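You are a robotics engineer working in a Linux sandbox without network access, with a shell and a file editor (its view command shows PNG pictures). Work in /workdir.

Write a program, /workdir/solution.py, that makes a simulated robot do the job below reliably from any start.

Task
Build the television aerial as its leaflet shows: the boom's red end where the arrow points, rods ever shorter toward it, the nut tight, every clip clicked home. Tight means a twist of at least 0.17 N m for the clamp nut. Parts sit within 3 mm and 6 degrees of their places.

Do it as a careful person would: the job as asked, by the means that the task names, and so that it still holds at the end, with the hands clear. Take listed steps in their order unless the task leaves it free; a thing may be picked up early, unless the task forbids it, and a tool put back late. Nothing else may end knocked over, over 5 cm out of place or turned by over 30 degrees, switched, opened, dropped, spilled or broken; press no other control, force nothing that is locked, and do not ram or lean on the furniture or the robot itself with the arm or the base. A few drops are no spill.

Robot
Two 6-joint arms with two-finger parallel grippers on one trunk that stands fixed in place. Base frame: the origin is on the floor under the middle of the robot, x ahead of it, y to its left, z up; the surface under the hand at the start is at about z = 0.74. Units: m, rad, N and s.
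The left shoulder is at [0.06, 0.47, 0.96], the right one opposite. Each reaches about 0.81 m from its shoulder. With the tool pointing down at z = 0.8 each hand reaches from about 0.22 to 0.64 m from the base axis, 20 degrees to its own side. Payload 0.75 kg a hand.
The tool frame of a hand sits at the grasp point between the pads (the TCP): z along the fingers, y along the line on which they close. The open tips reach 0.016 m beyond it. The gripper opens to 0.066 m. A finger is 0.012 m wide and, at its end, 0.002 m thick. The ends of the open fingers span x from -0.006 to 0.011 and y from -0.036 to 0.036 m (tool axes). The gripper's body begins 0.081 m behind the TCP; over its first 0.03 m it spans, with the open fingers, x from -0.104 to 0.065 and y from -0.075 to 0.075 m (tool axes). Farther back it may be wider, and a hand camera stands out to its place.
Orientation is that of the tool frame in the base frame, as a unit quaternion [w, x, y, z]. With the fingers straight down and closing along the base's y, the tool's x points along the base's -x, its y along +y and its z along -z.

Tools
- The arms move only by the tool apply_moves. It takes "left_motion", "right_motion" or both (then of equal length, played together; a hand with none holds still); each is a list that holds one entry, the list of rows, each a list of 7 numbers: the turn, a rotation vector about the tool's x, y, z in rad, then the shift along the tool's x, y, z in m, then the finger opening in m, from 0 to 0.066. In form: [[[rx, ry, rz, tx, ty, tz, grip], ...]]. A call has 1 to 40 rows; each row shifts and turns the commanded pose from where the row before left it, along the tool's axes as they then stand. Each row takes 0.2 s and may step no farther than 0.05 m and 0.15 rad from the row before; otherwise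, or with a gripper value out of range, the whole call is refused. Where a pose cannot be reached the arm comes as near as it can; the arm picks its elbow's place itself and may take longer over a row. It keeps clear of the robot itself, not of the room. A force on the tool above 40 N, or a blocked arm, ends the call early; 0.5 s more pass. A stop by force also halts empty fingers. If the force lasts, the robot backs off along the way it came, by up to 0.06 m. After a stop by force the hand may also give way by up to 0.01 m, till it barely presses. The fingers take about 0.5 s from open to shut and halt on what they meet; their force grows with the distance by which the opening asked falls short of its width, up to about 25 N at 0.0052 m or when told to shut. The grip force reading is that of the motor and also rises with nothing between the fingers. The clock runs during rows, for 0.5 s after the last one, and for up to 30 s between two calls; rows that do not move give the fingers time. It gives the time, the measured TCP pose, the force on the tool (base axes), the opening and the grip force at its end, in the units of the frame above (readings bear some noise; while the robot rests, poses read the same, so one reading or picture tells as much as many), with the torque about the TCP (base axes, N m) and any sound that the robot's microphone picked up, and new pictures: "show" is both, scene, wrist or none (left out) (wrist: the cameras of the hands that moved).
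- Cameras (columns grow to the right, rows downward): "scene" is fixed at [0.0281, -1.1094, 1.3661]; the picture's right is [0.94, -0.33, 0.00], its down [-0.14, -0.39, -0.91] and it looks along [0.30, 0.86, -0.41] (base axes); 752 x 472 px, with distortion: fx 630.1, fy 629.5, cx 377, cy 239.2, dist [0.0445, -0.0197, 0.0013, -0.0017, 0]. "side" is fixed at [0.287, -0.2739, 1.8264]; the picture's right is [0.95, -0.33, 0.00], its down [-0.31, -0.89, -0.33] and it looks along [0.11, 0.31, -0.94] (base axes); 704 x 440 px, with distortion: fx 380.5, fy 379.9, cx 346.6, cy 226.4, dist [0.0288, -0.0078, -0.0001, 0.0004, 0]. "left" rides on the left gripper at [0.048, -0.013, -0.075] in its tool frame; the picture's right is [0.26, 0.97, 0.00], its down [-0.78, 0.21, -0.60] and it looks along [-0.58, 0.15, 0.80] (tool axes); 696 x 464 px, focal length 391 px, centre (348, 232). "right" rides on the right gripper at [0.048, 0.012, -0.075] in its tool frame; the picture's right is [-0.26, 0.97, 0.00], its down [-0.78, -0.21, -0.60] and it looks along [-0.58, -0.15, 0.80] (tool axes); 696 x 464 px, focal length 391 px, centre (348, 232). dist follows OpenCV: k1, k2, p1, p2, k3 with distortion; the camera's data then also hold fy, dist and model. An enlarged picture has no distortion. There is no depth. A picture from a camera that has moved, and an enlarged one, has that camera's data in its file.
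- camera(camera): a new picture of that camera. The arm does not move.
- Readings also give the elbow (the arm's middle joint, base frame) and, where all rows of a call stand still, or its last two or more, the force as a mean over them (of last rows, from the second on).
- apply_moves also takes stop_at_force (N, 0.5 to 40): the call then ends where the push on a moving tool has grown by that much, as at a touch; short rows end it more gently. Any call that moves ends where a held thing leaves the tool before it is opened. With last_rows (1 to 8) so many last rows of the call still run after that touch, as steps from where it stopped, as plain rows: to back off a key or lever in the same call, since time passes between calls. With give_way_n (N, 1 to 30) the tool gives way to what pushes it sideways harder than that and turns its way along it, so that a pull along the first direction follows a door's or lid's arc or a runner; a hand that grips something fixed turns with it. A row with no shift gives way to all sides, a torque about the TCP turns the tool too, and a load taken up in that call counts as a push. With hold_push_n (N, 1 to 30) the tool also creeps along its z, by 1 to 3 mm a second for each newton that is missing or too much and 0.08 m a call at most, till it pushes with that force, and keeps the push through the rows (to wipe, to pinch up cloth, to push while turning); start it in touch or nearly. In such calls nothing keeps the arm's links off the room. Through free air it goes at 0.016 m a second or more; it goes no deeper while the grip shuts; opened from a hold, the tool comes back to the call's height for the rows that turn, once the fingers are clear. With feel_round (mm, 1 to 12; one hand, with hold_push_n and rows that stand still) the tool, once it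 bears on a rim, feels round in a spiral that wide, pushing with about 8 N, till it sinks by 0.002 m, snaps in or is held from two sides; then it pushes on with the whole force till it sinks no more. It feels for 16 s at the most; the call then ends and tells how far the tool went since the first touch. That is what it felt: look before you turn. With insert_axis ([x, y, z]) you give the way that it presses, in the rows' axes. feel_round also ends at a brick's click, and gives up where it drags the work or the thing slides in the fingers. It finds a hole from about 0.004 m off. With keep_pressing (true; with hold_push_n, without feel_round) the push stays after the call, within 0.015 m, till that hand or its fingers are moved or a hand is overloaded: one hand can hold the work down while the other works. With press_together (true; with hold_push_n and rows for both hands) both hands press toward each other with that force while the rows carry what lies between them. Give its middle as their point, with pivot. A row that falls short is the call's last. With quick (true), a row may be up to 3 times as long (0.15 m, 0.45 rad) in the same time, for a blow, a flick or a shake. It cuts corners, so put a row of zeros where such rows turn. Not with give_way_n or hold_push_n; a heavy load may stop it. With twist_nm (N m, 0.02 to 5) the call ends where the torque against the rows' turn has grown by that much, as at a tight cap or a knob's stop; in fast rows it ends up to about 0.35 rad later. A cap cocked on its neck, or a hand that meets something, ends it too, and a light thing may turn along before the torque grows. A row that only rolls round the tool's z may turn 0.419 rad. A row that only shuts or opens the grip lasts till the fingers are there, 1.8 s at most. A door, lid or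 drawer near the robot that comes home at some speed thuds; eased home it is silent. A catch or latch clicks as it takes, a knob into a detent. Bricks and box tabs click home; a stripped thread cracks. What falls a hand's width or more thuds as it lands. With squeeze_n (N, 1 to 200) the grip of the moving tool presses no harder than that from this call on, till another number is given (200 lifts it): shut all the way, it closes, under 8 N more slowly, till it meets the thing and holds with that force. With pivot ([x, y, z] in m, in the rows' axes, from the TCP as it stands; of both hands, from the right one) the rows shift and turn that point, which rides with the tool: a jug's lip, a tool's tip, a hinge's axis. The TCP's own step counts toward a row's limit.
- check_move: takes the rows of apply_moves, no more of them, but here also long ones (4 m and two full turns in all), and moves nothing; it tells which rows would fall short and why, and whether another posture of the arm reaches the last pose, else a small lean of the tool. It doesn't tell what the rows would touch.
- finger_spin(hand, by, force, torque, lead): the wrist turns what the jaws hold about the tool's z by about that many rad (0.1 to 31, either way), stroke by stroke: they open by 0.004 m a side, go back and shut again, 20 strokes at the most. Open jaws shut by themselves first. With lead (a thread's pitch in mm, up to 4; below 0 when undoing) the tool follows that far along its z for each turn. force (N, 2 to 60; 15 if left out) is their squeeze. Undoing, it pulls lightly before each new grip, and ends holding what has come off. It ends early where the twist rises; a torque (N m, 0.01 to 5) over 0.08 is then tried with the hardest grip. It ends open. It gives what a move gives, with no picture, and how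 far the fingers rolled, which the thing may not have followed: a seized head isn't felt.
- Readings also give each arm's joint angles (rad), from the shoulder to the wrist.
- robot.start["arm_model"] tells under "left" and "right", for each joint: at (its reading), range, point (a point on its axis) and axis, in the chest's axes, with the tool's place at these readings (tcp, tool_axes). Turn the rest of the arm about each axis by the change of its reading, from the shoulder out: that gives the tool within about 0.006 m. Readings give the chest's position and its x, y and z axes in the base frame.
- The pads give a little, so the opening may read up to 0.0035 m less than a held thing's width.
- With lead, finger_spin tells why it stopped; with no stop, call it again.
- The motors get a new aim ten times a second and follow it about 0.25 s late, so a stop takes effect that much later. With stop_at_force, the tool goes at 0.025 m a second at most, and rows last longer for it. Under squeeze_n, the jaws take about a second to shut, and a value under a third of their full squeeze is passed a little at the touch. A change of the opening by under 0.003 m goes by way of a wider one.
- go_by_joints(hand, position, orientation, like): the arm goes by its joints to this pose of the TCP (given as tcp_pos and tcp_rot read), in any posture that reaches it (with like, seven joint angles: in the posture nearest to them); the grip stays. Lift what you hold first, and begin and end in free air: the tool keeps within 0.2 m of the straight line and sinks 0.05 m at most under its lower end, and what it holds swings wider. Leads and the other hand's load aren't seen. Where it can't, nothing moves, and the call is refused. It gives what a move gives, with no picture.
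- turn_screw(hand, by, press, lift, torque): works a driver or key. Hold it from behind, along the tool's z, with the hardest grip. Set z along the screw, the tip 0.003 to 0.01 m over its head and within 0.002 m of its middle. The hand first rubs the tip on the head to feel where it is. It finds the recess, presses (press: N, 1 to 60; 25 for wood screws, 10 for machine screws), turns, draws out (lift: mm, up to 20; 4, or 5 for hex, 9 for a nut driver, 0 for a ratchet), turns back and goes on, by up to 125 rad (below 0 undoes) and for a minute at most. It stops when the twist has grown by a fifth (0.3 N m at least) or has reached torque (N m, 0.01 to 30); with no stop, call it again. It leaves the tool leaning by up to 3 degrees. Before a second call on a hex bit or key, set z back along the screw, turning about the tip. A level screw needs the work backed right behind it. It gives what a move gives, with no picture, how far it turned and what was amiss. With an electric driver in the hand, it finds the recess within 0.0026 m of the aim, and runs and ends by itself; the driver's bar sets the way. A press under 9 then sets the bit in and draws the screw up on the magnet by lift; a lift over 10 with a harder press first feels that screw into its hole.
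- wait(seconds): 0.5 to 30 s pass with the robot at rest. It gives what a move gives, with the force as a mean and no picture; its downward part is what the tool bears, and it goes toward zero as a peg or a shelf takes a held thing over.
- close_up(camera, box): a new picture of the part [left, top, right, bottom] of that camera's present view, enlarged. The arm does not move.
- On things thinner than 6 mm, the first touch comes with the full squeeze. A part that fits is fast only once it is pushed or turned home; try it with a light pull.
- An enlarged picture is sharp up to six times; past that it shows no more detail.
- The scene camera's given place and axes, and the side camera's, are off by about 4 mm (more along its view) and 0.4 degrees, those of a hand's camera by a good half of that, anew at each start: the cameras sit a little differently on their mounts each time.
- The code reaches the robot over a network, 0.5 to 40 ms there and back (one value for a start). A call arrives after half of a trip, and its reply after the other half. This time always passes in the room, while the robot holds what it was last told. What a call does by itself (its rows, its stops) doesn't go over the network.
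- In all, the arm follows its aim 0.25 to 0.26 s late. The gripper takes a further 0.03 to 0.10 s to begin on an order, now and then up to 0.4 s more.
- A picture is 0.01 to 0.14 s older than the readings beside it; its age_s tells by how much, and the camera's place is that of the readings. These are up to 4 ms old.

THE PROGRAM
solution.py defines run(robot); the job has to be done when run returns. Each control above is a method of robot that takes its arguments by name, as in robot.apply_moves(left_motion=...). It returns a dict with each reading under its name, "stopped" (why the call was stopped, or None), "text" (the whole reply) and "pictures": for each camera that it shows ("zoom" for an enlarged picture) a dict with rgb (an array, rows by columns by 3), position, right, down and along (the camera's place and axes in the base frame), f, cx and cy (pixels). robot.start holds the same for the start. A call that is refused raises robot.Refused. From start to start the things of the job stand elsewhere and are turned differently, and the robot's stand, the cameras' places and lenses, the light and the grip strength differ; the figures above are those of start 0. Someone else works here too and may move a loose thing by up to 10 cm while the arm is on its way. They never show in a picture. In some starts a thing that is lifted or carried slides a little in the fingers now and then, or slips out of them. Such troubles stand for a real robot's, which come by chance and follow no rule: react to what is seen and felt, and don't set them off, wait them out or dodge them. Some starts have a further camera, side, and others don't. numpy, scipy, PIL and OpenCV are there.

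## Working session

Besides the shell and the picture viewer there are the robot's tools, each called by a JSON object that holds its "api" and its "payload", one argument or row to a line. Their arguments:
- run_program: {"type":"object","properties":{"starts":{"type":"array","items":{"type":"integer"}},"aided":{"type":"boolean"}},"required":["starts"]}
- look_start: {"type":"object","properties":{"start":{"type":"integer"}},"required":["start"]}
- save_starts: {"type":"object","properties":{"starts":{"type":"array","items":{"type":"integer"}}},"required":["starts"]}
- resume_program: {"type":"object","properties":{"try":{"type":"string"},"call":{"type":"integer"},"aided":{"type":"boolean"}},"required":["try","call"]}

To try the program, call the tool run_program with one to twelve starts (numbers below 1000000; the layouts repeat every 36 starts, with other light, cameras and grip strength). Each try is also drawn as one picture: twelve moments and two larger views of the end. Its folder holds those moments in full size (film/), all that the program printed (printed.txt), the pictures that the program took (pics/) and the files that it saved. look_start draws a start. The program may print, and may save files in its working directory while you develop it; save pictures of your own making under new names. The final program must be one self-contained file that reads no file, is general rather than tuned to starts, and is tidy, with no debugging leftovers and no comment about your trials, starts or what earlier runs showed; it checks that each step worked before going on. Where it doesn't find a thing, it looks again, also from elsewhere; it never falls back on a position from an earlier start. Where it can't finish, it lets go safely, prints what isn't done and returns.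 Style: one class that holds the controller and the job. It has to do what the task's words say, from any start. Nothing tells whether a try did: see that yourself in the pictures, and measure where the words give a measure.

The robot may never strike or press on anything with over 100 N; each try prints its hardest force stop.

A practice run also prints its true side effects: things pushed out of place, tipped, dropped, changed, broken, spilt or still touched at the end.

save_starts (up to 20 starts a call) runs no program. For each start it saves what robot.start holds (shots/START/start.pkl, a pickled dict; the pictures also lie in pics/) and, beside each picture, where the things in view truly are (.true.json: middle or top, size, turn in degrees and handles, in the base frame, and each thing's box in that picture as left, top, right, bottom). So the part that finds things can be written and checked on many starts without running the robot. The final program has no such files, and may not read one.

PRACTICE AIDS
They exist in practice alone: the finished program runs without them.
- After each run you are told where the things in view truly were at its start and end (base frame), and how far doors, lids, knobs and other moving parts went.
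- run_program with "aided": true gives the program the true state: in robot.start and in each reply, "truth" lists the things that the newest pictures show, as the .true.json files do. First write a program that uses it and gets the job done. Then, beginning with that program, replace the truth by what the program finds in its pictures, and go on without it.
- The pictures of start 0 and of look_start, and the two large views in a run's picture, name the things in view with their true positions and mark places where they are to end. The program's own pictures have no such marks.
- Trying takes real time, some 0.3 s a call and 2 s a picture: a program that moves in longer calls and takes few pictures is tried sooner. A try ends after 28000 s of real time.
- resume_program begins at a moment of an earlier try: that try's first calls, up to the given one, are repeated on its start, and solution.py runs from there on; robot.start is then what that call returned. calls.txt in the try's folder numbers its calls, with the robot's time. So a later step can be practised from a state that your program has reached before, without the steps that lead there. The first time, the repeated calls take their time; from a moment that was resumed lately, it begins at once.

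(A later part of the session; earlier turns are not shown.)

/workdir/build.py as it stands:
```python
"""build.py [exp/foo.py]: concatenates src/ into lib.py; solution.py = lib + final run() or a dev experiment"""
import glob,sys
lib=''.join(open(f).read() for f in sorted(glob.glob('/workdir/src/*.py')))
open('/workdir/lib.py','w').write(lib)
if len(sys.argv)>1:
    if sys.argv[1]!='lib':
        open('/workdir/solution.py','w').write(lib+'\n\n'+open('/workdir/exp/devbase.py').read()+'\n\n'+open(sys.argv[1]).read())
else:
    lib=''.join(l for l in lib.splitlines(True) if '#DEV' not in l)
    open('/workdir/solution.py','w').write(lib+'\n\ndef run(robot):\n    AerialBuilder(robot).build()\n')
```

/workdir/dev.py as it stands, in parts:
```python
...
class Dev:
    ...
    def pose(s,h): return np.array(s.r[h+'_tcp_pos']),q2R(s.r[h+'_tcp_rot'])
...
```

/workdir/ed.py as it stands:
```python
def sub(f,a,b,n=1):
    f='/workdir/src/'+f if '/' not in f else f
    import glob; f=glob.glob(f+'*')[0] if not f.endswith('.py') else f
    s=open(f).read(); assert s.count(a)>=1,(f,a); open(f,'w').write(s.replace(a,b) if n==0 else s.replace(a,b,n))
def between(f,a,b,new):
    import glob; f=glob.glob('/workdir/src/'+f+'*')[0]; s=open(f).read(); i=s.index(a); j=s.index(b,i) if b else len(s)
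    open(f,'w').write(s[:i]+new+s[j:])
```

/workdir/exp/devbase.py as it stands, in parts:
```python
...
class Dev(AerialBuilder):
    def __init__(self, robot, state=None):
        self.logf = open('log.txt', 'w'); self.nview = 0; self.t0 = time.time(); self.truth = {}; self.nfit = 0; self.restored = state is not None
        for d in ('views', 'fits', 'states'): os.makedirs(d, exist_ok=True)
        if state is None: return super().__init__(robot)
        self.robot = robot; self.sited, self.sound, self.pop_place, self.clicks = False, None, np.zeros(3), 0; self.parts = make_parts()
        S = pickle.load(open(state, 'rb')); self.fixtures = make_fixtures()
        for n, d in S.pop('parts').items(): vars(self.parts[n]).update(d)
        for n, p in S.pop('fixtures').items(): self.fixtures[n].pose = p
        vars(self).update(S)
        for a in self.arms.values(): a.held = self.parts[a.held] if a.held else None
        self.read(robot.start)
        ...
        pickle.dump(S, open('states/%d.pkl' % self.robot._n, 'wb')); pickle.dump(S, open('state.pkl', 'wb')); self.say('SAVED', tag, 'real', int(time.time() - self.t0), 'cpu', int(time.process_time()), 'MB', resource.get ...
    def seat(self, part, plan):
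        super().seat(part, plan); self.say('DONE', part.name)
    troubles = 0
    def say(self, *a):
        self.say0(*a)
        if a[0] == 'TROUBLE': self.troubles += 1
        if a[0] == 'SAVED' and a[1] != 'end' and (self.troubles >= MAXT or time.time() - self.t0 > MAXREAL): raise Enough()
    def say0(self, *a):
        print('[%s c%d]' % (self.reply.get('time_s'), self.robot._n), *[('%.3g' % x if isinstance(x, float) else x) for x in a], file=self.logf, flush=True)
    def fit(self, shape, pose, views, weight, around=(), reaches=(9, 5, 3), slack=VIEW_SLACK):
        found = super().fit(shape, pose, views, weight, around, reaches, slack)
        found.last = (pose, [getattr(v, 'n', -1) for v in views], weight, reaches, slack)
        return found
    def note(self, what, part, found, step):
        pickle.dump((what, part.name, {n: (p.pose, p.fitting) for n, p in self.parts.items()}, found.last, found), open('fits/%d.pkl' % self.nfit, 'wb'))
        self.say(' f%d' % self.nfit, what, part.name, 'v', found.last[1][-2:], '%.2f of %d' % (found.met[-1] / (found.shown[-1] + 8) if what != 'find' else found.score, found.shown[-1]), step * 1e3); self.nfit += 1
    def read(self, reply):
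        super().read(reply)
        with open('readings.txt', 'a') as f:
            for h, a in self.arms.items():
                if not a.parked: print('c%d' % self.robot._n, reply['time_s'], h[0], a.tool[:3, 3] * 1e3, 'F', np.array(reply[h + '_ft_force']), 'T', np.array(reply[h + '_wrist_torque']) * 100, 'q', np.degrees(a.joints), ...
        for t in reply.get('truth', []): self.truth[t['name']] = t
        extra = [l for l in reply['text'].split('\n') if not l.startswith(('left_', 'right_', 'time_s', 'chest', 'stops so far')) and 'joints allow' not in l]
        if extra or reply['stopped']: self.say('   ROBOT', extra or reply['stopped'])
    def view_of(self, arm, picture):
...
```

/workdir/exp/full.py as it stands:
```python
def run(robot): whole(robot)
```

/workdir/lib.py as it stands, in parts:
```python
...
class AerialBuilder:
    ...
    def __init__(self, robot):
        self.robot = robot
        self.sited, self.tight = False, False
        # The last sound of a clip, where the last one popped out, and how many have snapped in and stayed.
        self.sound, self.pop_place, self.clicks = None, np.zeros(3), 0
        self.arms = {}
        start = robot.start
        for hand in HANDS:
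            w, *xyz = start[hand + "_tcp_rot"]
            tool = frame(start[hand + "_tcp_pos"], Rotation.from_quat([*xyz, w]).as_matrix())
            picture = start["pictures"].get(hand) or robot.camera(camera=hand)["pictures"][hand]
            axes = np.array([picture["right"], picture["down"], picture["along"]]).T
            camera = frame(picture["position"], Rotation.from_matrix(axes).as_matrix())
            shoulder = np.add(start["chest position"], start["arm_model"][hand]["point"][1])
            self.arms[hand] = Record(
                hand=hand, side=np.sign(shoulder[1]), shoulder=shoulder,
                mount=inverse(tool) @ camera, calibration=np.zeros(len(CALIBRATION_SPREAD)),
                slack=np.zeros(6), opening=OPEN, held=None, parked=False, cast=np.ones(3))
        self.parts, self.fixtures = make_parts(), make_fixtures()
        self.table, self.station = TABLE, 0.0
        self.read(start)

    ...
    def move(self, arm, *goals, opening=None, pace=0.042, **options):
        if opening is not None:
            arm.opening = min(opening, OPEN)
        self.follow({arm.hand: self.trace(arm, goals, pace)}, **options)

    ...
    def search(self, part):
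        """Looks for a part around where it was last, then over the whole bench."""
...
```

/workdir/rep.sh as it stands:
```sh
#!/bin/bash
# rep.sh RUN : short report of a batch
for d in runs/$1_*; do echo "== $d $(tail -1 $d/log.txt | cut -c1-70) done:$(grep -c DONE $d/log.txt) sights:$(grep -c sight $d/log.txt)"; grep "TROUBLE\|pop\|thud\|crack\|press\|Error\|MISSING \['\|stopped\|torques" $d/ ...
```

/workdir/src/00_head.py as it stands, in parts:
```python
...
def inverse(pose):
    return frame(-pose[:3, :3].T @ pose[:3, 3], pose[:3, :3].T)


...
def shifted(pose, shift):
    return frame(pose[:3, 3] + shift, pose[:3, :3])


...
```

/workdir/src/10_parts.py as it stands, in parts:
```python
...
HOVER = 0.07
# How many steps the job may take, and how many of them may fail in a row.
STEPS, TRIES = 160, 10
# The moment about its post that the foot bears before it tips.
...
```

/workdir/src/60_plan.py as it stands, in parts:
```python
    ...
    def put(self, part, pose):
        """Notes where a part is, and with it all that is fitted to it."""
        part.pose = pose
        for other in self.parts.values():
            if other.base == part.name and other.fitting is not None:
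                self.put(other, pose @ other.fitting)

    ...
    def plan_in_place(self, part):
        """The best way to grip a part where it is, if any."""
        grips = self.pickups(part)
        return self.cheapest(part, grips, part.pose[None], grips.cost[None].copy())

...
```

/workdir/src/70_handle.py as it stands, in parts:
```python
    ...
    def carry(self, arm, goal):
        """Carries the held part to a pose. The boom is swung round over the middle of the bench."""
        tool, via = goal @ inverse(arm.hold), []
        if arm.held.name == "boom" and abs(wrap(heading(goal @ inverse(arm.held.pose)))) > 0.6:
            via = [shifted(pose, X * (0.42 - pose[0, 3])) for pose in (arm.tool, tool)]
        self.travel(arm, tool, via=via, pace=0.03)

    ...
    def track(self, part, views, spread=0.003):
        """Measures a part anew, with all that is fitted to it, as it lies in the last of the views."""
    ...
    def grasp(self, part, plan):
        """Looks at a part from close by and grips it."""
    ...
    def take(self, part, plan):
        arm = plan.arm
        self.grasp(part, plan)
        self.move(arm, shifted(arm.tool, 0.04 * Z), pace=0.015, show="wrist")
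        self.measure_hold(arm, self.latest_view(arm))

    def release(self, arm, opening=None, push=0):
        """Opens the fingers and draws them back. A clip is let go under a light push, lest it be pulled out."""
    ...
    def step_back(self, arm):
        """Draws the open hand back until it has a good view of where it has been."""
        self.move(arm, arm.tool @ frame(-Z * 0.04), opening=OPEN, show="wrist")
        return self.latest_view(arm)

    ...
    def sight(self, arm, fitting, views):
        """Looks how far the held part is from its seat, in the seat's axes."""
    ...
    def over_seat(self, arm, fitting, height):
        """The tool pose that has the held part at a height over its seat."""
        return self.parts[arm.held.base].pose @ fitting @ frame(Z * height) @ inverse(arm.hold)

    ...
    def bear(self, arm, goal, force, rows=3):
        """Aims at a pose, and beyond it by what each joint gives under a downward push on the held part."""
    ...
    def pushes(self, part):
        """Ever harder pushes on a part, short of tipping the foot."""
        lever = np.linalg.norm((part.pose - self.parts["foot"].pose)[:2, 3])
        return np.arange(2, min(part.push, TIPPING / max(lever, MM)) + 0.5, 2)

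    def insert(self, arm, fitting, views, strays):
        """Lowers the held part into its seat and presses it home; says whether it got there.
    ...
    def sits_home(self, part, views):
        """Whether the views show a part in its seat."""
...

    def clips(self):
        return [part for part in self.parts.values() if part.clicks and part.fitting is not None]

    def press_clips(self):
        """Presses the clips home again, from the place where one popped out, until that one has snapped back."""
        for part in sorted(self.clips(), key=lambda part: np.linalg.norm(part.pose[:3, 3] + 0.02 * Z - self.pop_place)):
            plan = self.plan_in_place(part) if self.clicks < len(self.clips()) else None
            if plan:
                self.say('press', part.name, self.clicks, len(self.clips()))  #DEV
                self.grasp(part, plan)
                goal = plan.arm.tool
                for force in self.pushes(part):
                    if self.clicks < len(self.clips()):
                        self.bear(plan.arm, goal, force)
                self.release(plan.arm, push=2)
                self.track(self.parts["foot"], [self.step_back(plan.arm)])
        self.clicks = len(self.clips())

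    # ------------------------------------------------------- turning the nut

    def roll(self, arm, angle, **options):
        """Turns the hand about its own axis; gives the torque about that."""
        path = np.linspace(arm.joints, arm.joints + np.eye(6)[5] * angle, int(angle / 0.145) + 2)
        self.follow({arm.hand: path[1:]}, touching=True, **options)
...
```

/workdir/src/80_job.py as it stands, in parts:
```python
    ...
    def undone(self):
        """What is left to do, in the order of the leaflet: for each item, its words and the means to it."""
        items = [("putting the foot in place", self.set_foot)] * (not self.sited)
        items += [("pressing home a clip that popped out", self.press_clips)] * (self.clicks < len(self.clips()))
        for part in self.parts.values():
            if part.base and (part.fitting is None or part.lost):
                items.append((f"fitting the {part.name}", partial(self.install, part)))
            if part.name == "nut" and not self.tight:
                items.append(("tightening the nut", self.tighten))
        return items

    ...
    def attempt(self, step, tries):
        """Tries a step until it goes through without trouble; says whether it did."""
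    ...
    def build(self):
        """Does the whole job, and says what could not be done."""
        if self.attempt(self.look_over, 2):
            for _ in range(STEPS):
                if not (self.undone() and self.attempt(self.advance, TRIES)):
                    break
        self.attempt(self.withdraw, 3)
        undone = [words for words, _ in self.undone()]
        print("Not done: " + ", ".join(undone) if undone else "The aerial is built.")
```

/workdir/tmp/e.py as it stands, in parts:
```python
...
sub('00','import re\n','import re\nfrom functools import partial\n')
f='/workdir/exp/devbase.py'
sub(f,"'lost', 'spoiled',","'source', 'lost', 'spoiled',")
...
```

```bash
cd /workdir; python3 - <<'E'
from ed import *
between('70','    def seat(self, part, plan):','    def clips(self)','''    def seat(self, part, plan):
        """Takes a part to its seat, and lets go of it only when it is in. A clip that has not snapped is noted."""
        arm, base, views, strays = plan.arm, self.parts[part.base], [], []
        fitting = inverse(base.pose) @ plan.goal
        self.take(part, plan)
        self.carry(arm, shifted(plan.goal, Z * (part.entry + 0.025)))
        self.sight(arm, fitting, views)
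        self.sound = None
        while not self.insert(arm, fitting, views, strays):
            if len(strays) > 1 and np.linalg.norm((base.pose @ fitting - part.pose)[:3, 3]) < 0.003:
                self.loose_place = arm.tool[:3, 3]
                self.say('rests', part.name)  #DEV
                break
            self.move(arm, self.over_seat(arm, fitting, part.entry + 0.02), pace=0.008)
            if len(strays) == TRIES:
                raise RuntimeError(f"the {part.name} does not go home")
        self.release(arm, push=2 * part.clicks)
        part.fitting = fitting
        self.put(base, base.pose)
        if not self.sits_home(part, [self.step_back(arm)]) and not (part.clicks and self.sound == "snap"):
            part.lost = True
            raise RuntimeError(f"the {part.name} does not sit in its place")

''')
between('70','    def press_clips(self):','    # ------------------------------------------------------- turning','''    def press_clips(self):
        """Presses the clips home, from where one was left loose, until that one has snapped.

        If none does, the likeliest is to be taken out and fitted afresh."""
        clips = sorted(self.clips(), key=lambda part: np.linalg.norm(part.pose[:3, 3] + 0.02 * Z - self.loose_place))
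        for part in [clips[0], *clips]:
            plan = self.plan_in_place(part) if self.clicks < len(clips) else None
            if plan:
                self.say('press', part.name, self.clicks, len(self.clips()))  #DEV
                self.grasp(part, plan)
                goal = plan.arm.tool
                for force in self.pushes(part):
                    if self.clicks < len(clips):
                        self.bear(plan.arm, goal, force)
                self.release(plan.arm, push=2)
                self.track(self.parts["foot"], [self.step_back(plan.arm)])
        if self.clicks < len(clips):
            clips[0].fitting = None

''')
sub('30','''        # The last sound of a clip, where the last one popped out, and how many have snapped in and stayed.
        self.sound, self.pop_place, self.clicks''','''        # The last sound of a clip, where the last one came loose, and how many have snapped in and stayed.
        self.sound, self.loose_place, self.clicks''')
sub('40','self.pop_place','self.loose_place')
sub('80','pressing home a clip that popped out','pressing home a loose clip')
sub('80','''            for _ in range(STEPS):
                if not (self.undone() and self.attempt(self.advance, TRIES)):
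                    break
''','''            while self.undone() and self.reply["time_s"] < TIME_ALLOWED:
                if not self.attempt(self.advance, TRIES):
                    break
''')
sub('10','''# How many steps the job may take, and how many of them may fail in a row.
STEPS, TRIES = 160, 10''','''# How long the job may take, and how many tries in a row may fail.
TIME_ALLOWED, TRIES = 4000, 10''')
sub('exp/devbase.py','pop_place','loose_place',0)
sub('exp/devbase.py',"        vars(self).update(S)\n","        S.setdefault('loose_place', S.pop('pop_place', np.zeros(3))); vars(self).update(S)\n")
E
cat exp/res.py; cat tmp/resume.txt; ls runs/036_start6/states runs/036_start14/states
```

```text
import glob
def run(robot):
    """resumes from the saved state whose tool position agrees with the robot's"""
    def miss(f):
        S = pickle.load(open(f, 'rb'))
        return sum(np.abs(np.delete(robot.start[h + '_joint angles'], 2) * JOINT_SIGNS[h] - S['arms'][h].joints).sum() for h in HANDS)
    whole(robot, min(open('/workdir/tmp/resume.txt').read().split(), key=miss))
/workdir/runs/034_start13/states/133.pkl /workdir/runs/034_start17/states/153.pkl /workdir/runs/034_start0/states/112.pkl
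runs/036_start14/states:
110.pkl
113.pkl
144.pkl
15.pkl
162.pkl
177.pkl
195.pkl
29.pkl
295.pkl
301.pkl
408.pkl
44.pkl
578.pkl
59.pkl
72.pkl
761.pkl
84.pkl
881.pkl
96.pkl

runs/036_start6/states:
1059.pkl
1083.pkl
1100.pkl
1114.pkl
1128.pkl
114.pkl
1145.pkl
131.pkl
15.pkl
220.pkl
235.pkl
284.pkl
29.pkl
298.pkl
317.pkl
41.pkl
498.pkl
52.pkl
676.pkl
72.pkl
855.pkl
889.pkl
911.pkl
923.pkl
96.pkl
```

```bash
cd /workdir; python3 build.py exp/full.py; python3 -c "import solution"; cp -r src tmp/src_2215; df -h /workdir | tail -1
```

```text
/dev/vda        252G  5.5G   76G   7% /
```

{"api": "run_program", "payload": {
  "starts": [1,2,5,6,11,14,17,3]
}}

```text
start 1: the program ran to its end; ended at 1183 s after 687 calls; force stops 0; side effects: none; picture: runs/038_start1/film.png
truly, at the start (base frame, m): aerial foot middle [0.458, 0.05, 0.784], turned -158.0 degrees; aerial boom middle [0.269, 0.067, 0.763], turned -91.0 degrees; washer middle [0.285, -0.278, 0.757], turned -90.0 degrees; balun board middle [0.384, -0.179, 0.754], turned -161.0 degrees; clamp nut middle [0.534, -0.146, 0.748], turned 114.0 degrees; gain knob middle [0.335, -0.178, 0.752], turned -166.0 degrees; brown director middle [0.664, 0.417, 0.75], turned -150.0 degrees; red director middle [0.449, 0.204, 0.75], turned -90.0 degrees; orange director middle [0.456, 0.29, 0.75], turned -111.0 degrees; yellow director middle [0.377, 0.238, 0.75], turned 90.0 degrees; green director middle [0.413, 0.411, 0.758], turned -73.0 degrees; blue director middle [0.289, 0.484, 0.754], turned 100.0 degrees; purple director middle [0.32, 0.471, 0.758], turned 9.0 degrees; grey director middle [0.43, 0.495, 0.75], turned -86.0 degrees; folded dipole middle [0.45, -0.278, 0.758], turned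 0.0 degrees; dipole cover middle [0.455, -0.1, 0.75], turned 46.0 degrees
truly, at the end (base frame, m): aerial foot middle [0.389, -0.053, 0.784], turned 82.0 degrees; aerial boom middle [0.389, -0.051, 0.807], turned 81.0 degrees; balun board middle [0.369, -0.189, 0.827], turned 81.0 degrees; clamp nut middle [0.389, -0.053, 0.824], turned 107.0 degrees; gain knob middle [0.429, -0.059, 0.773], turned 119.0 degrees; brown director middle [0.375, -0.144, 0.817], turned 81.0 degrees; red director middle [0.382, -0.1, 0.817], turned -99.0 degrees; orange director middle [0.395, -0.012, 0.817], turned 82.0 degrees; yellow director middle [0.4, 0.021, 0.817], turned -99.0 degrees; green director middle [0.405, 0.053, 0.817], turned 81.0 degrees; blue director middle [0.41, 0.086, 0.817], turned 81.0 degrees; purple director middle [0.415, 0.118, 0.817], turned -98.0 degrees; grey director middle [0.42, 0.151, 0.817], turned -99.0 degrees; folded dipole middle [0.368, -0.19, 0.816], turned 81.0 degrees; dipole cover middle [0.368, -0.19, 0.83], turned -99.0 degrees; reflector bracket middle [0.36, -0.246, 0.842], turned 81.0 degrees
The aerial is built.
troubles 0

start 2: the program ran to its end; ended at 1181 s after 642 calls; force stops 0; side effects: none; picture: runs/038_start2/film.png
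truly, at the start (base frame, m): aerial foot middle [0.505, 0.04, 0.784], turned -90.0 degrees; aerial boom middle [0.31, -0.094, 0.763], turned -95.0 degrees; washer middle [0.335, -0.328, 0.757], turned -90.0 degrees; balun board middle [0.373, -0.448, 0.748], turned 138.0 degrees; clamp nut middle [0.37, -0.182, 0.748], turned 10.0 degrees; gain knob middle [0.495, -0.442, 0.748], turned 120.0 degrees; brown director middle [0.475, 0.217, 0.75], turned 84.0 degrees; red director middle [0.363, 0.382, 0.758], turned 167.0 degrees; orange director middle [0.6, 0.348, 0.758], turned 0.0 degrees; yellow director middle [0.32, 0.348, 0.758], turned 0.0 degrees; green director middle [0.601, 0.189, 0.75], turned -9.0 degrees; blue director middle [0.657, 0.236, 0.75], turned 165.0 degrees; purple director middle [0.41, 0.11, 0.75], turned 166.0 degrees; grey director middle [0.282, 0.258, 0.75], turned -3.0 degrees; folded dipole middle [0.485, -0.188, 0.75], turned -160.0 degrees; dipole cover middle [0.315, -0.397, 0.758], turned 11.0 degrees
truly, at the end (base frame, m): aerial foot middle [0.421, -0.089, 0.784], turned 89.0 degrees; aerial boom middle [0.422, -0.086, 0.807], turned 89.0 degrees; balun board middle [0.418, -0.226, 0.827], turned 89.0 degrees; clamp nut middle [0.421, -0.089, 0.823], turned -39.0 degrees; gain knob middle [0.461, -0.089, 0.773], turned -2.0 degrees; brown director middle [0.419, -0.181, 0.817], turned 89.0 degrees; red director middle [0.42, -0.136, 0.817], turned -91.0 degrees; orange director middle [0.423, -0.047, 0.817], turned 88.0 degrees; yellow director middle [0.423, -0.014, 0.817], turned -91.0 degrees; green director middle [0.424, 0.019, 0.817], turned 87.0 degrees; blue director middle [0.425, 0.052, 0.817], turned -91.0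 degrees; purple director middle [0.426, 0.085, 0.817], turned -92.0 degrees; grey director middle [0.427, 0.118, 0.817], turned -91.0 degrees; folded dipole middle [0.418, -0.227, 0.816], turned 89.0 degrees; dipole cover middle [0.418, -0.227, 0.83], turned -92.0 degrees; reflector bracket middle [0.416, -0.284, 0.842], turned 88.0 degrees
Trouble: the foot is not where it was
Trouble: the washer does not sit in its place
Trouble: the grey director is not where it was
The aerial is built.
troubles 3

start 5: the program ran to its end; ended at 1300 s after 712 calls; force stops 1, the hardest at 40 N; side effects: none; picture: runs/038_start5/film.png
truly, at the start (base frame, m): aerial foot middle [0.519, 0.008, 0.784], turned -85.0 degrees; aerial boom middle [0.317, -0.001, 0.763], turned -86.0 degrees; washer middle [0.335, -0.328, 0.757], turned -90.0 degrees; balun board middle [0.503, -0.38, 0.756], turned -137.0 degrees; clamp nut middle [0.373, -0.436, 0.75], turned -3.0 degrees; gain knob middle [0.401, -0.054, 0.748], turned -62.0 degrees; brown director middle [0.52, 0.348, 0.758], turned 0.0 degrees; red director middle [0.4, 0.348, 0.758], turned 0.0 degrees; orange director middle [0.702, 0.391, 0.75], turned 156.0 degrees; yellow director middle [0.356, 0.317, 0.758], turned -174.0 degrees; green director middle [0.48, 0.348, 0.758], turned 0.0 degrees; blue director middle [0.612, 0.226, 0.75], turned 101.0 degrees; purple director middle [0.458, 0.208, 0.75], turned 106.0 degrees; grey director middle [0.44, 0.348, 0.758], turned 0.0 degrees; folded dipole middle [0.598, -0.156, 0.75], turned 77.0 degrees; dipole cover middle [0.413, -0.181, 0.75], turned 116.0 degrees
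truly, at the end (base frame, m): aerial foot middle [0.418, -0.086, 0.784], turned 92.0 degrees; aerial boom middle [0.418, -0.084, 0.807], turned 92.0 degrees; balun board middle [0.423, -0.225, 0.827], turned -88.0 degrees; clamp nut middle [0.418, -0.086, 0.824], turned 164.0 degrees; gain knob middle [0.458, -0.084, 0.773], turned 23.0 degrees; brown director middle [0.421, -0.178, 0.817], turned 93.0 degrees; red director middle [0.42, -0.133, 0.817], turned 92.0 degrees; orange director middle [0.416, -0.045, 0.817], turned 93.0 degrees; yellow director middle [0.415, -0.012, 0.817], turned 92.0 degrees; green director middle [0.413, 0.021, 0.818], turned 92.0 degrees; blue director middle [0.412, 0.054, 0.817], turned 94.0 degrees; purple director middle [0.411, 0.087, 0.817], turned 92.0 degrees; grey director middle [0.409, 0.12, 0.817], turned -88.0 degrees; folded dipole middle [0.423, -0.224, 0.816], turned 92.0 degrees; dipole cover middle [0.423, -0.224, 0.83], turned 92.0 degrees; reflector bracket middle [0.301, -0.321, 0.762], turned 114.0 degrees
Trouble: the foot is not where it was
Trouble: the arm was stopped: stopped in row 6 (right hand): the force on the tool passed its limit at 40 N (the readings are from after the stop); the commanded pose is now the measured one
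Trouble: the orange director is not where it was
Trouble: the balun is not where it was
Trouble: the cover is not where it was
Trouble: the bracket is not where it was
ABORT
troubles 6

start 6: the program ran to its end; ended at 1185 s after 627 calls; force stops 0; side effects: none; picture: runs/038_start6/film.png
truly, at the start (base frame, m): aerial foot middle [0.543, -0.106, 0.784], turned -22.0 degrees; aerial boom middle [0.313, -0.094, 0.763], turned -85.0 degrees; balun board middle [0.387, -0.535, 0.752], turned -22.0 degrees; clamp nut middle [0.396, -0.305, 0.748], turned -106.0 degrees; gain knob middle [0.466, -0.344, 0.756], turned -40.0 degrees; brown director middle [0.394, 0.153, 0.756], turned 8.0 degrees; red director middle [0.357, 0.355, 0.746], turned -81.0 degrees; orange director middle [0.576, 0.23, 0.758], turned -21.0 degrees; yellow director middle [0.524, 0.087, 0.75], turned 119.0 degrees; green director middle [0.685, 0.193, 0.75], turned -94.0 degrees; blue director middle [0.494, 0.306, 0.758], turned 24.0 degrees; purple director middle [0.647, 0.29, 0.746], turned 171.0 degrees; grey director middle [0.444, 0.251, 0.758], turned 1.0 degrees; folded dipole middle [0.454, -0.543, 0.75], turned 9.0 degrees; dipole cover middle [0.461, -0.283, 0.75], turned 171.0 degrees; reflector bracket middle [0.54, -0.235, 0.775], turned 149.0 degrees
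truly, at the end (base frame, m): aerial foot middle [0.421, -0.097, 0.784], turned 87.0 degrees; aerial boom middle [0.421, -0.094, 0.807], turned 88.0 degrees; balun board middle [0.417, -0.235, 0.827], turned -92.0 degrees; clamp nut middle [0.421, -0.097, 0.824], turned -15.0 degrees; gain knob middle [0.461, -0.099, 0.773], turned 104.0 degrees; brown director middle [0.418, -0.189, 0.817], turned 88.0 degrees; red director middle [0.42, -0.144, 0.817], turned 88.0 degrees; orange director middle [0.423, -0.055, 0.817], turned 89.0 degrees; yellow director middle [0.424, -0.022, 0.817], turned 88.0 degrees; green director middle [0.425, 0.01, 0.817], turned -91.0 degrees; blue director middle [0.426, 0.043, 0.817], turned 88.0 degrees; purple director middle [0.427, 0.076, 0.817], turned 88.0 degrees; grey director middle [0.428, 0.109, 0.817], turned 88.0 degrees; folded dipole middle [0.417, -0.235, 0.816], turned 88.0 degrees; dipole cover middle [0.461, -0.283, 0.75], turned 171.0 degrees; reflector bracket middle [0.456, -0.465, 0.783], turned 178.0 degrees
Trouble: the purple director is not where it was
Trouble: the fingers did not close on the purple director
Trouble: the foot is not where it was
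Trouble: no arm can get at the cover
Trouble: no arm can get at the cover
Trouble: no arm can get at the cover
ABORT
troubles 6

start 11: the program ran to its end; ended at 940 s after 352 calls; force stops 0; side effects: none; picture: runs/038_start11/film.png
truly, at the start (base frame, m): aerial foot middle [0.603, -0.095, 0.784], turned -86.0 degrees; aerial boom middle [0.279, -0.014, 0.747], turned 92.0 degrees; washer middle [0.335, -0.328, 0.757], turned -90.0 degrees; balun board middle [0.381, -0.319, 0.756], turned 75.0 degrees; clamp nut middle [0.415, -0.178, 0.748], turned -11.0 degrees; gain knob middle [0.296, -0.433, 0.748], turned 46.0 degrees; brown director middle [0.615, 0.378, 0.758], turned 95.0 degrees; red director middle [0.595, 0.176, 0.75], turned -178.0 degrees; orange director middle [0.711, 0.291, 0.75], turned -43.0 degrees; yellow director middle [0.32, 0.348, 0.758], turned 0.0 degrees; green director middle [0.448, 0.447, 0.756], turned -19.0 degrees; blue director middle [0.477, 0.292, 0.758], turned -2.0 degrees; purple director middle [0.36, 0.348, 0.758], turned 0.0 degrees; grey director middle [0.395, 0.144, 0.75], turned -12.0 degrees; folded dipole middle [0.5, -0.328, 0.758], turned 0.0 degrees; dipole cover middle [0.359, -0.26, 0.758], turned -70.0 degrees
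truly, at the end (base frame, m): aerial foot middle [0.423, -0.129, 0.784], turned 82.0 degrees; aerial boom middle [0.423, -0.127, 0.807], turned 82.0 degrees; balun board middle [0.283, -0.217, 0.748], turned -87.0 degrees; clamp nut middle [0.363, -0.286, 0.756], turned 99.0 degrees; gain knob middle [0.463, -0.135, 0.773], turned -167.0 degrees; brown director middle [0.615, 0.378, 0.758], turned 95.0 degrees; red director middle [0.319, -0.012, 0.758], turned 153.0 degrees; orange director middle [0.711, 0.291, 0.75], turned -43.0 degrees; yellow director middle [0.32, 0.348, 0.758], turned 0.0 degrees; green director middle [0.448, 0.447, 0.756], turned -19.0 degrees; blue director middle [0.477, 0.292, 0.758], turned -2.0 degrees; purple director middle [0.36, 0.348, 0.758], turned 0.0 degrees; grey director middle [0.395, 0.144, 0.75], turned -12.0 degrees; folded dipole middle [0.5, -0.328, 0.758], turned 0.0 degrees; dipole cover middle [0.444, -0.382, 0.758], turned -176.0 degrees; reflector bracket middle [0.367, -0.387, 0.783], turned 3.0 degrees
Trouble: the washer has slipped out of the fingers
Trouble: the washer is nowhere to be seen
Trouble: no arm can get at the washer
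Trouble: the washer is nowhere to be seen
Trouble: the washer is nowhere to be seen
Trouble: the washer is nowhere to be seen
ABORT
troubles 6

start 14: the program ran to its end; ended at 1208 s after 573 calls; force stops 0; side effects: none; picture: runs/038_start14/film.png
truly, at the start (base frame, m): aerial foot middle [0.57, 0.129, 0.784], turned 3.0 degrees; aerial boom middle [0.392, 0.093, 0.747], turned -99.0 degrees; washer middle [0.335, -0.228, 0.757], turned -90.0 degrees; balun board middle [0.424, -0.279, 0.756], turned 142.0 degrees; clamp nut middle [0.452, -0.106, 0.748], turned -29.0 degrees; gain knob middle [0.452, -0.048, 0.748], turned 163.0 degrees; brown director middle [0.545, 0.297, 0.75], turned -171.0 degrees; red director middle [0.4, 0.448, 0.758], turned 0.0 degrees; orange director middle [0.703, 0.445, 0.75], turned -115.0 degrees; yellow director middle [0.32, 0.448, 0.758], turned 0.0 degrees; green director middle [0.526, 0.526, 0.758], turned -79.0 degrees; blue director middle [0.636, 0.263, 0.75], turned 41.0 degrees; purple director middle [0.36, 0.448, 0.758], turned 0.0 degrees; grey director middle [0.42, 0.338, 0.75], turned -92.0 degrees; folded dipole middle [0.522, -0.259, 0.758], turned -154.0 degrees; dipole cover middle [0.53, -0.008, 0.75], turned 170.0 degrees
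truly, at the end (base frame, m): aerial foot middle [0.423, -0.035, 0.784], turned 83.0 degrees; aerial boom middle [0.424, -0.033, 0.807], turned 82.0 degrees; balun board middle [0.424, -0.279, 0.756], turned 142.0 degrees; clamp nut middle [0.423, -0.035, 0.824], turned -136.0 degrees; gain knob middle [0.463, -0.04, 0.773], turned 146.0 degrees; brown director middle [0.545, 0.297, 0.75], turned -171.0 degrees; red director middle [0.416, -0.084, 0.819], turned -97.0 degrees; orange director middle [0.703, 0.445, 0.75], turned -115.0 degrees; yellow director middle [0.32, 0.448, 0.758], turned 0.0 degrees; green director middle [0.526, 0.526, 0.758], turned -79.0 degrees; blue director middle [0.636, 0.263, 0.75], turned 41.0 degrees; purple director middle [0.36, 0.448, 0.758], turned 0.0 degrees; grey director middle [0.42, 0.338, 0.75], turned -92.0 degrees; folded dipole middle [0.522, -0.259, 0.758], turned -154.0 degrees; dipole cover middle [0.555, -0.187, 0.758], turned 91.0 degrees; reflector bracket middle [0.33, -0.369, 0.75], turned -161.0 degrees
Trouble: the boom has slipped out of the fingers
Trouble: the arm was stopped: stopped in row 3 (left hand): the held thing left the tool; the commanded pose is now the measured one
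Trouble: the red director is not where it was
Trouble: the red director is nowhere to be seen
Trouble: the red director is nowhere to be seen
Trouble: the red director is nowhere to be seen
ABORT
troubles 6

start 17: the program ran to its end; ended at 1135 s after 641 calls; force stops 0; side effects: none; picture: runs/038_start17/film.png
truly, at the start (base frame, m): aerial foot middle [0.546, 0.051, 0.784], turned 92.0 degrees; aerial boom middle [0.339, 0.001, 0.763], turned 95.0 degrees; washer middle [0.332, -0.334, 0.757], turned -94.0 degrees; balun board middle [0.323, -0.399, 0.756], turned 33.0 degrees; clamp nut middle [0.405, -0.142, 0.748], turned -45.0 degrees; gain knob middle [0.296, -0.339, 0.756], turned 80.0 degrees; brown director middle [0.598, 0.195, 0.75], turned -75.0 degrees; red director middle [0.413, 0.358, 0.758], turned 1.0 degrees; orange director middle [0.57, 0.375, 0.758], turned -179.0 degrees; yellow director middle [0.348, 0.416, 0.758], turned 12.0 degrees; green director middle [0.456, 0.41, 0.758], turned -174.0 degrees; blue director middle [0.697, 0.39, 0.75], turned -53.0 degrees; purple director middle [0.407, 0.185, 0.75], turned 9.0 degrees; grey director middle [0.33, 0.291, 0.758], turned 45.0 degrees; folded dipole middle [0.513, -0.272, 0.758], turned 178.0 degrees; dipole cover middle [0.592, -0.178, 0.75], turned 25.0 degrees
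truly, at the end (base frame, m): aerial foot middle [0.429, -0.091, 0.784], turned 91.0 degrees; aerial boom middle [0.429, -0.087, 0.807], turned 92.0 degrees; balun board middle [0.433, -0.228, 0.827], turned -88.0 degrees; clamp nut middle [0.429, -0.091, 0.824], turned 73.0 degrees; gain knob middle [0.469, -0.09, 0.773], turned -80.0 degrees; brown director middle [0.432, -0.182, 0.817], turned 92.0 degrees; red director middle [0.43, -0.137, 0.817], turned 92.0 degrees; orange director middle [0.428, -0.049, 0.817], turned -89.0 degrees; yellow director middle [0.426, -0.016, 0.817], turned -88.0 degrees; green director middle [0.425, 0.017, 0.817], turned 93.0 degrees; blue director middle [0.424, 0.05, 0.817], turned -88.0 degrees; purple director middle [0.423, 0.083, 0.817], turned 92.0 degrees; grey director middle [0.422, 0.116, 0.817], turned -88.0 degrees; folded dipole middle [0.433, -0.228, 0.816], turned 92.0 degrees; dipole cover middle [0.433, -0.228, 0.83], turned -88.0 degrees; reflector bracket middle [0.435, -0.285, 0.842], turned 92.0 degrees
The aerial is built.
troubles 0

start 3: the program ran to its end; ended at 1103 s after 633 calls; force stops 0; side effects: none; picture: runs/038_start3/film.png
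truly, at the start (base frame, m): aerial foot middle [0.487, -0.081, 0.784], turned -86.0 degrees; aerial boom middle [0.378, -0.038, 0.752], turned 90.0 degrees; balun board middle [0.481, -0.265, 0.748], turned 34.0 degrees; clamp nut middle [0.563, -0.297, 0.748], turned -33.0 degrees; gain knob middle [0.401, -0.474, 0.756], turned 10.0 degrees; brown director middle [0.468, 0.259, 0.758], turned -2.0 degrees; red director middle [0.348, 0.264, 0.758], turned -2.0 degrees; orange director middle [0.556, 0.12, 0.75], turned -4.0 degrees; yellow director middle [0.268, 0.267, 0.758], turned -2.0 degrees; green director middle [0.554, 0.324, 0.758], turned 93.0 degrees; blue director middle [0.623, 0.012, 0.75], turned 161.0 degrees; purple director middle [0.308, 0.265, 0.758], turned -2.0 degrees; grey director middle [0.464, 0.083, 0.75], turned 24.0 degrees; folded dipole middle [0.45, -0.428, 0.758], turned 0.0 degrees; dipole cover middle [0.372, -0.544, 0.755], turned 53.0 degrees; reflector bracket middle [0.54, -0.209, 0.775], turned -170.0 degrees
truly, at the end (base frame, m): aerial foot middle [0.412, -0.092, 0.784], turned 90.0 degrees; aerial boom middle [0.412, -0.088, 0.807], turned 90.0 degrees; balun board middle [0.411, -0.228, 0.827], turned -90.0 degrees; clamp nut middle [0.412, -0.092, 0.824], turned 49.0 degrees; gain knob middle [0.452, -0.092, 0.773], turned -176.0 degrees; brown director middle [0.412, -0.183, 0.817], turned -89.0 degrees; red director middle [0.412, -0.138, 0.817], turned -90.0 degrees; orange director middle [0.412, -0.049, 0.817], turned 90.0 degrees; yellow director middle [0.412, -0.016, 0.817], turned -90.0 degrees; green director middle [0.412, 0.017, 0.817], turned 90.0 degrees; blue director middle [0.412, 0.05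, 0.817], turned -90.0 degrees; purple director middle [0.412, 0.083, 0.817], turned -90.0 degrees; grey director middle [0.412, 0.116, 0.817], turned 90.0 degrees; folded dipole middle [0.412, -0.229, 0.816], turned 90.0 degrees; dipole cover middle [0.412, -0.229, 0.83], turned 90.0 degrees; reflector bracket middle [0.412, -0.286, 0.842], turned 90.0 degrees
The aerial is built.
troubles 0
```

```bash
cd /workdir; ./rep.sh 038 16
```

```text
== runs/038_start1 [1183.4 c688] SAVED end real 1541 cpu 91 MB 502 done:18 sights:124
[491.8 c231] torques [20.  18.  20.  19.  17.  15.9 12.9  9.9  5.   6.  21.9 18.9 26.  22.9 20.9 32.9 29.  29. ]
[600.9 c316]    ROBOT ['heard: pop']
[604.2 c319] press red director 1 2
[1119.2 c644]    ROBOT ['heard: pop']
[1131.0 c656] press low reflector 12 13
== runs/038_start11 [940.4 c353] SAVED end real 1106 cpu 157 MB 511 done:2 sights:10
[318.3 c148] TROUBLE the washer has slipped out of the fingers
[433.8 c188] TROUBLE the washer is nowhere to be seen
[586.4 c240] TROUBLE no arm can get at the washer
[698.5 c277] TROUBLE the washer is nowhere to be seen
[817.8 c315] TROUBLE the washer is nowhere to be seen
[940.4 c353] TROUBLE the washer is nowhere to be seen
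== runs/038_start14 [1207.8 c574] SAVED end real 1464 cpu 152 MB 518 done:6 sights:54
[81.9 c21] TROUBLE the boom has slipped out of the fingers
[83.0 c22]    ROBOT ['stopped in row 3 (left hand): the held thing left the tool; the commanded pose is now the measured one']
[83.0 c22] TROUBLE the arm was stopped: stopped in row 3 (left hand): the held thing left the tool; the commanded pose is now the measured one
[595.7 c268] torques [20.1 22.1 25.1 23.1 21.  24.1 25.1 27.  28. ]
[655.8 c322] press red director 1 2
[684.9 c337] press red director 1 2
[709.6 c352] press knob 1 2
[776.6 c412] press red director 1 2
[798.5 c428] press red director 1 2
[822.9 c443] press knob 1 2
[848.1 c461] TROUBLE the red director is not where it was
[961.2 c498] TROUBLE the red director is nowhere to be seen
[1085.7 c536] TROUBLE the red director is nowhere to be seen
[1207.8 c574] TROUBLE the red director is nowhere to be seen
== runs/038_start17 [1134.9 c642] SAVED end real 1437 cpu 80 MB 487 done:18 sights:119
[469.0 c200] torques [13.8 14.9  3.9  0.9  8.9 11.  19.9 24.  23.9 21.9 25.9 25.  26.  22.  27.1 30. ]
[650.4 c308] press orange director 3 4
[728.7 c368] press yellow director 4 5
[815.6 c434] press green director 5 6
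[881.9 c485] press blue director 6 7
== runs/038_start2 [1180.8 c643] SAVED end real 1513 cpu 89 MB 515 done:17 sights:104
[213.5 c82] TROUBLE the foot is not where it was
[340.5 c152] TROUBLE the washer does not sit in its place
[624.5 c271] torques [25.  25.  24.  27.  25.1 25.1  9.  22.4 25.1]
[849.2 c417] press green director 5 6
[977.5 c509] TROUBLE the grey director is not where it was
== runs/038_start3 [1103.1 c634] SAVED end real 1461 cpu 85 MB 484 done:18 sights:117
[524.0 c238] torques [28.  25.  22.  26.  30.  30.1]
[699.1 c358] press orange director 3 4
== runs/038_start5 [1300.1 c713] SAVED end real 1696 cpu 103 MB 503 done:15 sights:132
[253.8 c99] TROUBLE the foot is not where it was
[255.6 c100]    ROBOT ['heard: pop', 'stopped in row 6 (right hand): the force on the tool passed its limit at 40 N (the readings are from after the s
[255.6 c100] TROUBLE the arm was stopped: stopped in row 6 (right hand): the force on the tool passed its limit at 40 N (the readings are from after t
[629.3 c271] torques [16.1  4.1  6.1  2.9 -7.   8.9 16.  16.  26.1 30.  33.  26.2]
[727.6 c340] press red director 1 2
[819.4 c395] TROUBLE the orange director is not where it was
[962.4 c488] press yellow director 4 5
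[1018.4 c516]    ROBOT ['heard: pop']
[1057.5 c550] press blue director 6 7
[1201.4 c656] TROUBLE the balun is not where it was
[1247.8 c679] TROUBLE the cover is not where it was
[1300.1 c713] TROUBLE the bracket is not where it was
== runs/038_start6 [1184.9 c628] SAVED end real 1498 cpu 120 MB 527 done:14 sights:85
[462.7 c212] torques [ 8.9  8.  16.9 11.  18.1 23.9 19.9 18.1 25.8 27.  22.9 25.9 26.9]
[651.8 c340] press orange director 3 4
[744.0 c408] press green director 5 6
[762.6 c422] press green director 5 6
[874.6 c481] TROUBLE the purple director is not where it was
[913.6 c495] TROUBLE the fingers did not close on the purple director
[975.7 c521] TROUBLE the foot is not where it was
[1156.2 c618] TROUBLE no arm can get at the cover
[1168.7 c623] TROUBLE no arm can get at the cover
[1184.9 c628] TROUBLE no arm can get at the cover
```

```bash
cd /workdir; cat > snaps.py <<'E'
import sys,re,glob,numpy as np
for d in sorted(glob.glob(f'runs/{sys.argv[1]}_*')):
    cur=None
    for l in open(d+'/log.txt'):
        m=re.search(r'\] seat (.*) (left|right) (\S+) \[(.*)\]',l)
        if m: cur=[m[1],m[2][0],m[3],np.array(m[4].split(),float),[],'']
        if cur:
            m=re.search(r'sight .* \[(.*)\]',l)
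            if m: cur[4].append(np.array(m[1].split(),float))
            if 'snap' in l: cur[5]+='S'
            if 'pop' in l: cur[5]+='P'
            if '] rests' in l: cur[5]+=' RESTS'
            if 'DONE' in l or 'TROUBLE' in l:
                s=np.array(cur[4]).reshape(-1,6); low=s[s[:,2]<2.5]
                if any(k in cur[0] for k in ('director','refl','dipole','bracket','cover','knob')):
                    print(d[9:],cur[0][:9].ljust(9),cur[1],'lean',np.round(cur[3][:2]).astype(int),'n',len(s),'low',len(low),'last',s[-1] if len(s) else '',cur[5])
                cur=None
E
python3 snaps.py 038 | cut -c1-110
```

```text
start1 knob      r lean [13  0] n 6 low 2 last [0.6 0.1 0.7 4.6 3.6 2.8] S
start1 red direc r lean [1 0] n 26 low 9 last [ -1.4   1.   -0.5 -11.6   4.8  -3.3] SP
start1 brown dir r lean [0 0] n 5 low 3 last [  0.9  -0.8  -0.1   0.3 -12.9   6.6] S
start1 orange di l lean [14 -2] n 4 low 2 last [ 0.2 -0.   0.2 -5.7 -3.8  3.4] S
start1 yellow di l lean [14 -3] n 4 low 2 last [-0.2  0.1  0.3 -3.8  1.  -0.4] S
start1 green dir l lean [0 0] n 4 low 2 last [-0.  -0.8 -1.1  6.7 -0.4 -3.5] S
start1 blue dire l lean [0 0] n 4 low 2 last [ 0.1  0.5 -0.7 -4.2 -6.6 -1. ] S
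start1 purple di l lean [0 0] n 6 low 2 last [ 0.  -1.  -1.5  0.5 -5.6  5.2] S
start1 grey dire l lean [1 0] n 3 low 1 last [ 0.3  0.2  0.7 -1.1 -1.   0.6] S
start1 dipole    r lean [0 0] n 12 low 2 last [-1.   0.   0.6  2.8  1.5 -0.2] S
start1 cover     r lean [0 0] n 7 low 2 last [ 0.2  0.1  0.1 -2.4 -2.9 -1.3] S
start1 bracket   r lean [ 4 26] n 4 low 2 last [-0.1  0.2  0.5 -3.   3.3  0.7] S
start1 low refle r lean [0 1] n 11 low 8 last [ 0.2 -0.3 -0.3  3.   4.5 11.4] PS
start1 high refl r lean [-12   2] n 5 low 3 last [ 0.3  0.5 -1.6  2.6  0.4  1.2] S
start11 knob      r lean [0 0] n 4 low 2 last [-0.3 -0.2 -0.2 -5.5  5.3 -3.2] S
start14 knob      r lean [25  2] n 4 low 1 last [ 0.5 -0.4  0.5  2.  -2.4 -4.9] S
start14 red direc l lean [61 -5] n 19 low 12 last [ 0.5  0.5 -1.2  8.9  1.7 -0.9]  RESTS
start14 red direc r lean [-1 -1] n 17 low 12 last [ 1.5 -0.7 -0.9  4.1 -5.7  1. ]  RESTS
start14 red direc r lean [-1  0] n 0 low 0 last  
start17 knob      r lean [12  2] n 4 low 2 last [0.1 0.2 0.1 4.8 3.  0.4] S
start17 red direc r lean [0 0] n 4 low 2 last [ 0.8 -0.   0.  -0.4 -1.7 -1.4] S
start17 brown dir r lean [0 0] n 4 low 2 last [-0.1  0.7 -1.1  4.5  2.7  1.5] S
start17 orange di l lean [60  1] n 11 low 6 last [  1.3  -0.9   0.8   5.9  -6.  -20.2]  RESTS
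start17 yellow di l lean [26 -1] n 18 low 14 last [-0.  -0.4 -0.3  2.  14.5  2.3]  RESTS
start17 green dir l lean [13  0] n 20 low 14 last [-0.6 -0.4  0.2  1.9 36.1 -0.9]  RESTS
start17 blue dire l lean [50  0] n 15 low 10 last [  0.6   0.5  -0.8   7.2 -24.7  -8.5]  RESTS
start17 purple di l lean [0 1] n 4 low 2 last [ 0.1  0.5 -0.7 -0.7  5.9  0.7] S
start17 grey dire l lean [0 0] n 4 low 1 last [-0.3 -0.4 -0.7  1.3  8.7  0. ] S
start17 dipole    r lean [0 0] n 3 low 1 last [ 0.3 -0.1  1.3 -4.3 -0.   5. ] S
start17 cover     r lean [  0 -12] n 4 low 2 last [ 0.3 -0.2 -0.2 -1.5 -2.4  1.9] S
start17 bracket   r lean [  0 -13] n 4 low 2 last [ 0.2  0.7 -0.7  1.5  0.2 -4.8] S
start17 low refle r lean [0 0] n 4 low 2 last [-0.2  0.3 -0.1  1.6 -0.2  1.2] S
start17 high refl r lean [0 0] n 4 low 2 last [-0.1 -0.1 -0.8 -2.6  1.5  0.5] S
start2 knob      r lean [13  2] n 4 low 2 last [0.  0.1 0.2 8.5 6.5 1. ] S
start2 red direc r lean [ 0 -1] n 4 low 2 last [ 0.7 -0.   0.7 -0.1 -4.5  6.1] S
start2 brown dir r lean [0 0] n 7 low 5 last [ 0.1 -0.8 -1.5 -1.1  0.9 -1.2] S
start2 orange di l lean [38 -1] n 6 low 1 last [-0.   0.   0.1  4.5 -5.2 -3.8] S
start2 yellow di l lean [26 -1] n 4 low 1 last [-0.9  0.3  1.5 -3.9 -8.4  9.2] S
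start2 green dir l lean [38 -1] n 14 low 7 last [-0.4 -1.  -1.9 -4.6 18.9 -2.9]  RESTS
start2 blue dire l lean [-1  0] n 4 low 1 last [-0.1 -0.4 -0.7 14.1  3.4  5.3] S
start2 purple di l lean [0 0] n 18 low 4 last [-0.2 -0.9 -0.9 -9.4 -2.6 -1.6] S
start2 grey dire l lean [0 0] n 0 low 0 last  
start2 grey dire l lean [0 0] n 4 low 2 last [-0.1 -0.3 -0.7  6.2 -7.1  1.7] S
start2 dipole    r lean [ 0 -1] n 4 low 2 last [ 0.  -0.   0.6 -4.5 -2.7  5.6] S
start2 cover     r lean [0 0] n 4 low 2 last [  0.1   0.    0.3   7.5 -20.8  -7.1] S
start2 bracket   r lean [0 0] n 4 low 2 last [ 0.2 -0.2 -0.3  6.1  0.7  3.6] S
start2 low refle r lean [0 0] n 4 low 2 last [ 0.1 -0.2 -0.5  1.4  7.  -5.7] S
start2 high refl r lean [0 0] n 4 low 2 last [-0.  -0.3 -0.6 -3.1  2.7  0.4] S
start3 knob      r lean [0 0] n 4 low 2 last [-0.7 -0.   0.5 -3.6 -7.7 -1.5] S
start3 red direc r lean [ 0 -1] n 4 low 2 last [ 0.3 -0.4 -0.8 10.9 -2.3 -0. ] S
start3 brown dir r lean [ 0 -1] n 4 low 2 last [-0.1 -0.7 -1.2 -4.6 -1.  -0.5] S
start3 orange di l lean [50  0] n 19 low 13 last [-0.7 -0.3  1.1 -0.6  1.7  3.7]  RESTS
start3 yellow di l lean [27 -1] n 4 low 2 last [-0.2  0.1 -0.7  4.8  0.8  2.8] S
start3 green dir l lean [13 -1] n 4 low 2 last [-0.   0.6 -1.7 -6.1 -0.9 -2.1] S
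start3 blue dire l lean [ 0 -1] n 6 low 2 last [ 0.1 -0.9 -1.3 -4.2 -2.2  0.3] S
start3 purple di l lean [ 1 -1] n 5 low 1 last [ 0.  -0.9 -1.6 -1.7 -2.3  0.1] S
start3 grey dire l lean [ 0 -1] n 7 low 2 last [  0.8   0.9  -0.    4.2 -10.8  -2.8] S
start3 dipole    r lean [0 0] n 7 low 2 last [-1.1  0.1  0.7  2.2 -1.7  2. ] S
start3 cover     r lean [0 0] n 6 low 2 last [-0.1 -0.   0.2  1.5 -1.3  2.1] S
start3 bracket   r lean [0 0] n 4 low 2 last [ 0.   0.1 -0.2  1.  -3.8  2.5] S
start3 low refle r lean [0 0] n 4 low 1 last [ 0.2  0.   0.6 -0.  -4.4 -2.3] S
start3 high refl r lean [1 0] n 7 low 3 last [ 0.2  0.1 -1.   4.7 -2.7 -1.7] S
start5 knob      r lean [13  3] n 4 low 0 last [-0.8 -0.5  8.6 -7.3  4.4 -0.4] S
start5 knob      r lean [12  3] n 4 low 2 last [-0.1 -0.3 -0.6 -2.8 -2.5 -3.5] S
start5 red direc r lean [0 0] n 19 low 12 last [ 0.8 -0.4  1.   3.4 -1.2  2.1]  RESTS
start5 brown dir r lean [-1  0] n 7 low 5 last [-0.1  1.2 -2.2  3.9  5.8  2. ] S
start5 orange di r lean [12  1] n 4 low 1 last [-0.1  0.2 -0.4 -0.5  8.3  1.1] S
start5 yellow di l lean [26  1] n 21 low 12 last [-0.5 -0.5  1.9  5.1  0.  -5.5]  RESTS
start5 green dir l lean [13  1] n 4 low 2 last [ 0.5  0.6 -0.6 -4.4 -7.6  0.1] SSP
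start5 blue dire l lean [13  2] n 10 low 5 last [  0.8   0.8   2.3   5.6 -11.3   3.1]  RESTS
start5 purple di l lean [0 1] n 20 low 9 last [ 0.4  0.9 -1.5  1.  -7.7  0.2] S
start5 grey dire l lean [0 1] n 5 low 2 last [-0.2  0.9 -1.9  5.9 17.5 -4.6] S
start5 dipole    r lean [-1 26] n 4 low 1 last [-0.1 -0.1  2.  10.4  2.2  0.7] S
start5 cover     r lean [0 1] n 0 low 0 last  
start5 cover     r lean [0 1] n 9 low 1 last [ -0.1  -0.2  -0.1 -39.5   2.4   3.2] S
start5 bracket   r lean [-1  1] n 0 low 0 last  
start6 knob      r lean [0 0] n 4 low 1 last [ -0.4  -0.2   0.2 -18.   15.6  -3.9] S
start6 red direc r lean [ 0 -1] n 4 low 2 last [ 1.1 -0.3  0.6  4.4 -0.7  0.9] S
start6 brown dir r lean [0 0] n 5 low 3 last [-0.1 -0.2 -0.4 -4.8 -3.9  2.5] S
start6 orange di l lean [50 -4] n 19 low 13 last [ 0.  -0.5  1.3  1.2  6.3 -6.4]  RESTS
start6 yellow di l lean [26 -2] n 5 low 3 last [ 0.2  0.   0.2  4.4  0.1 -0.4] S
start6 green dir l lean [51 -3] n 13 low 6 last [  0.7   0.    1.9   0.9 -11.2   0.5]  RESTS
start6 blue dire l lean [14 -1] n 4 low 2 last [  0.1   0.1  -0.5  -0.4 -10.8  -1.6] S
start6 purple di l lean [1 0] n 0 low 0 last  
start6 purple di l lean [0 0] n 3 low 1 last [ -0.1   0.1   0.  -11.5  -2.1  -3.3] S
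start6 grey dire l lean [2 0] n 4 low 2 last [  0.    0.1  -0.7 -28.6   5.1   0.9] S
start6 dipole    r lean [2 0] n 4 low 2 last [-0.8 -0.   0.5 -3.3 -2.3  0.2] S
```

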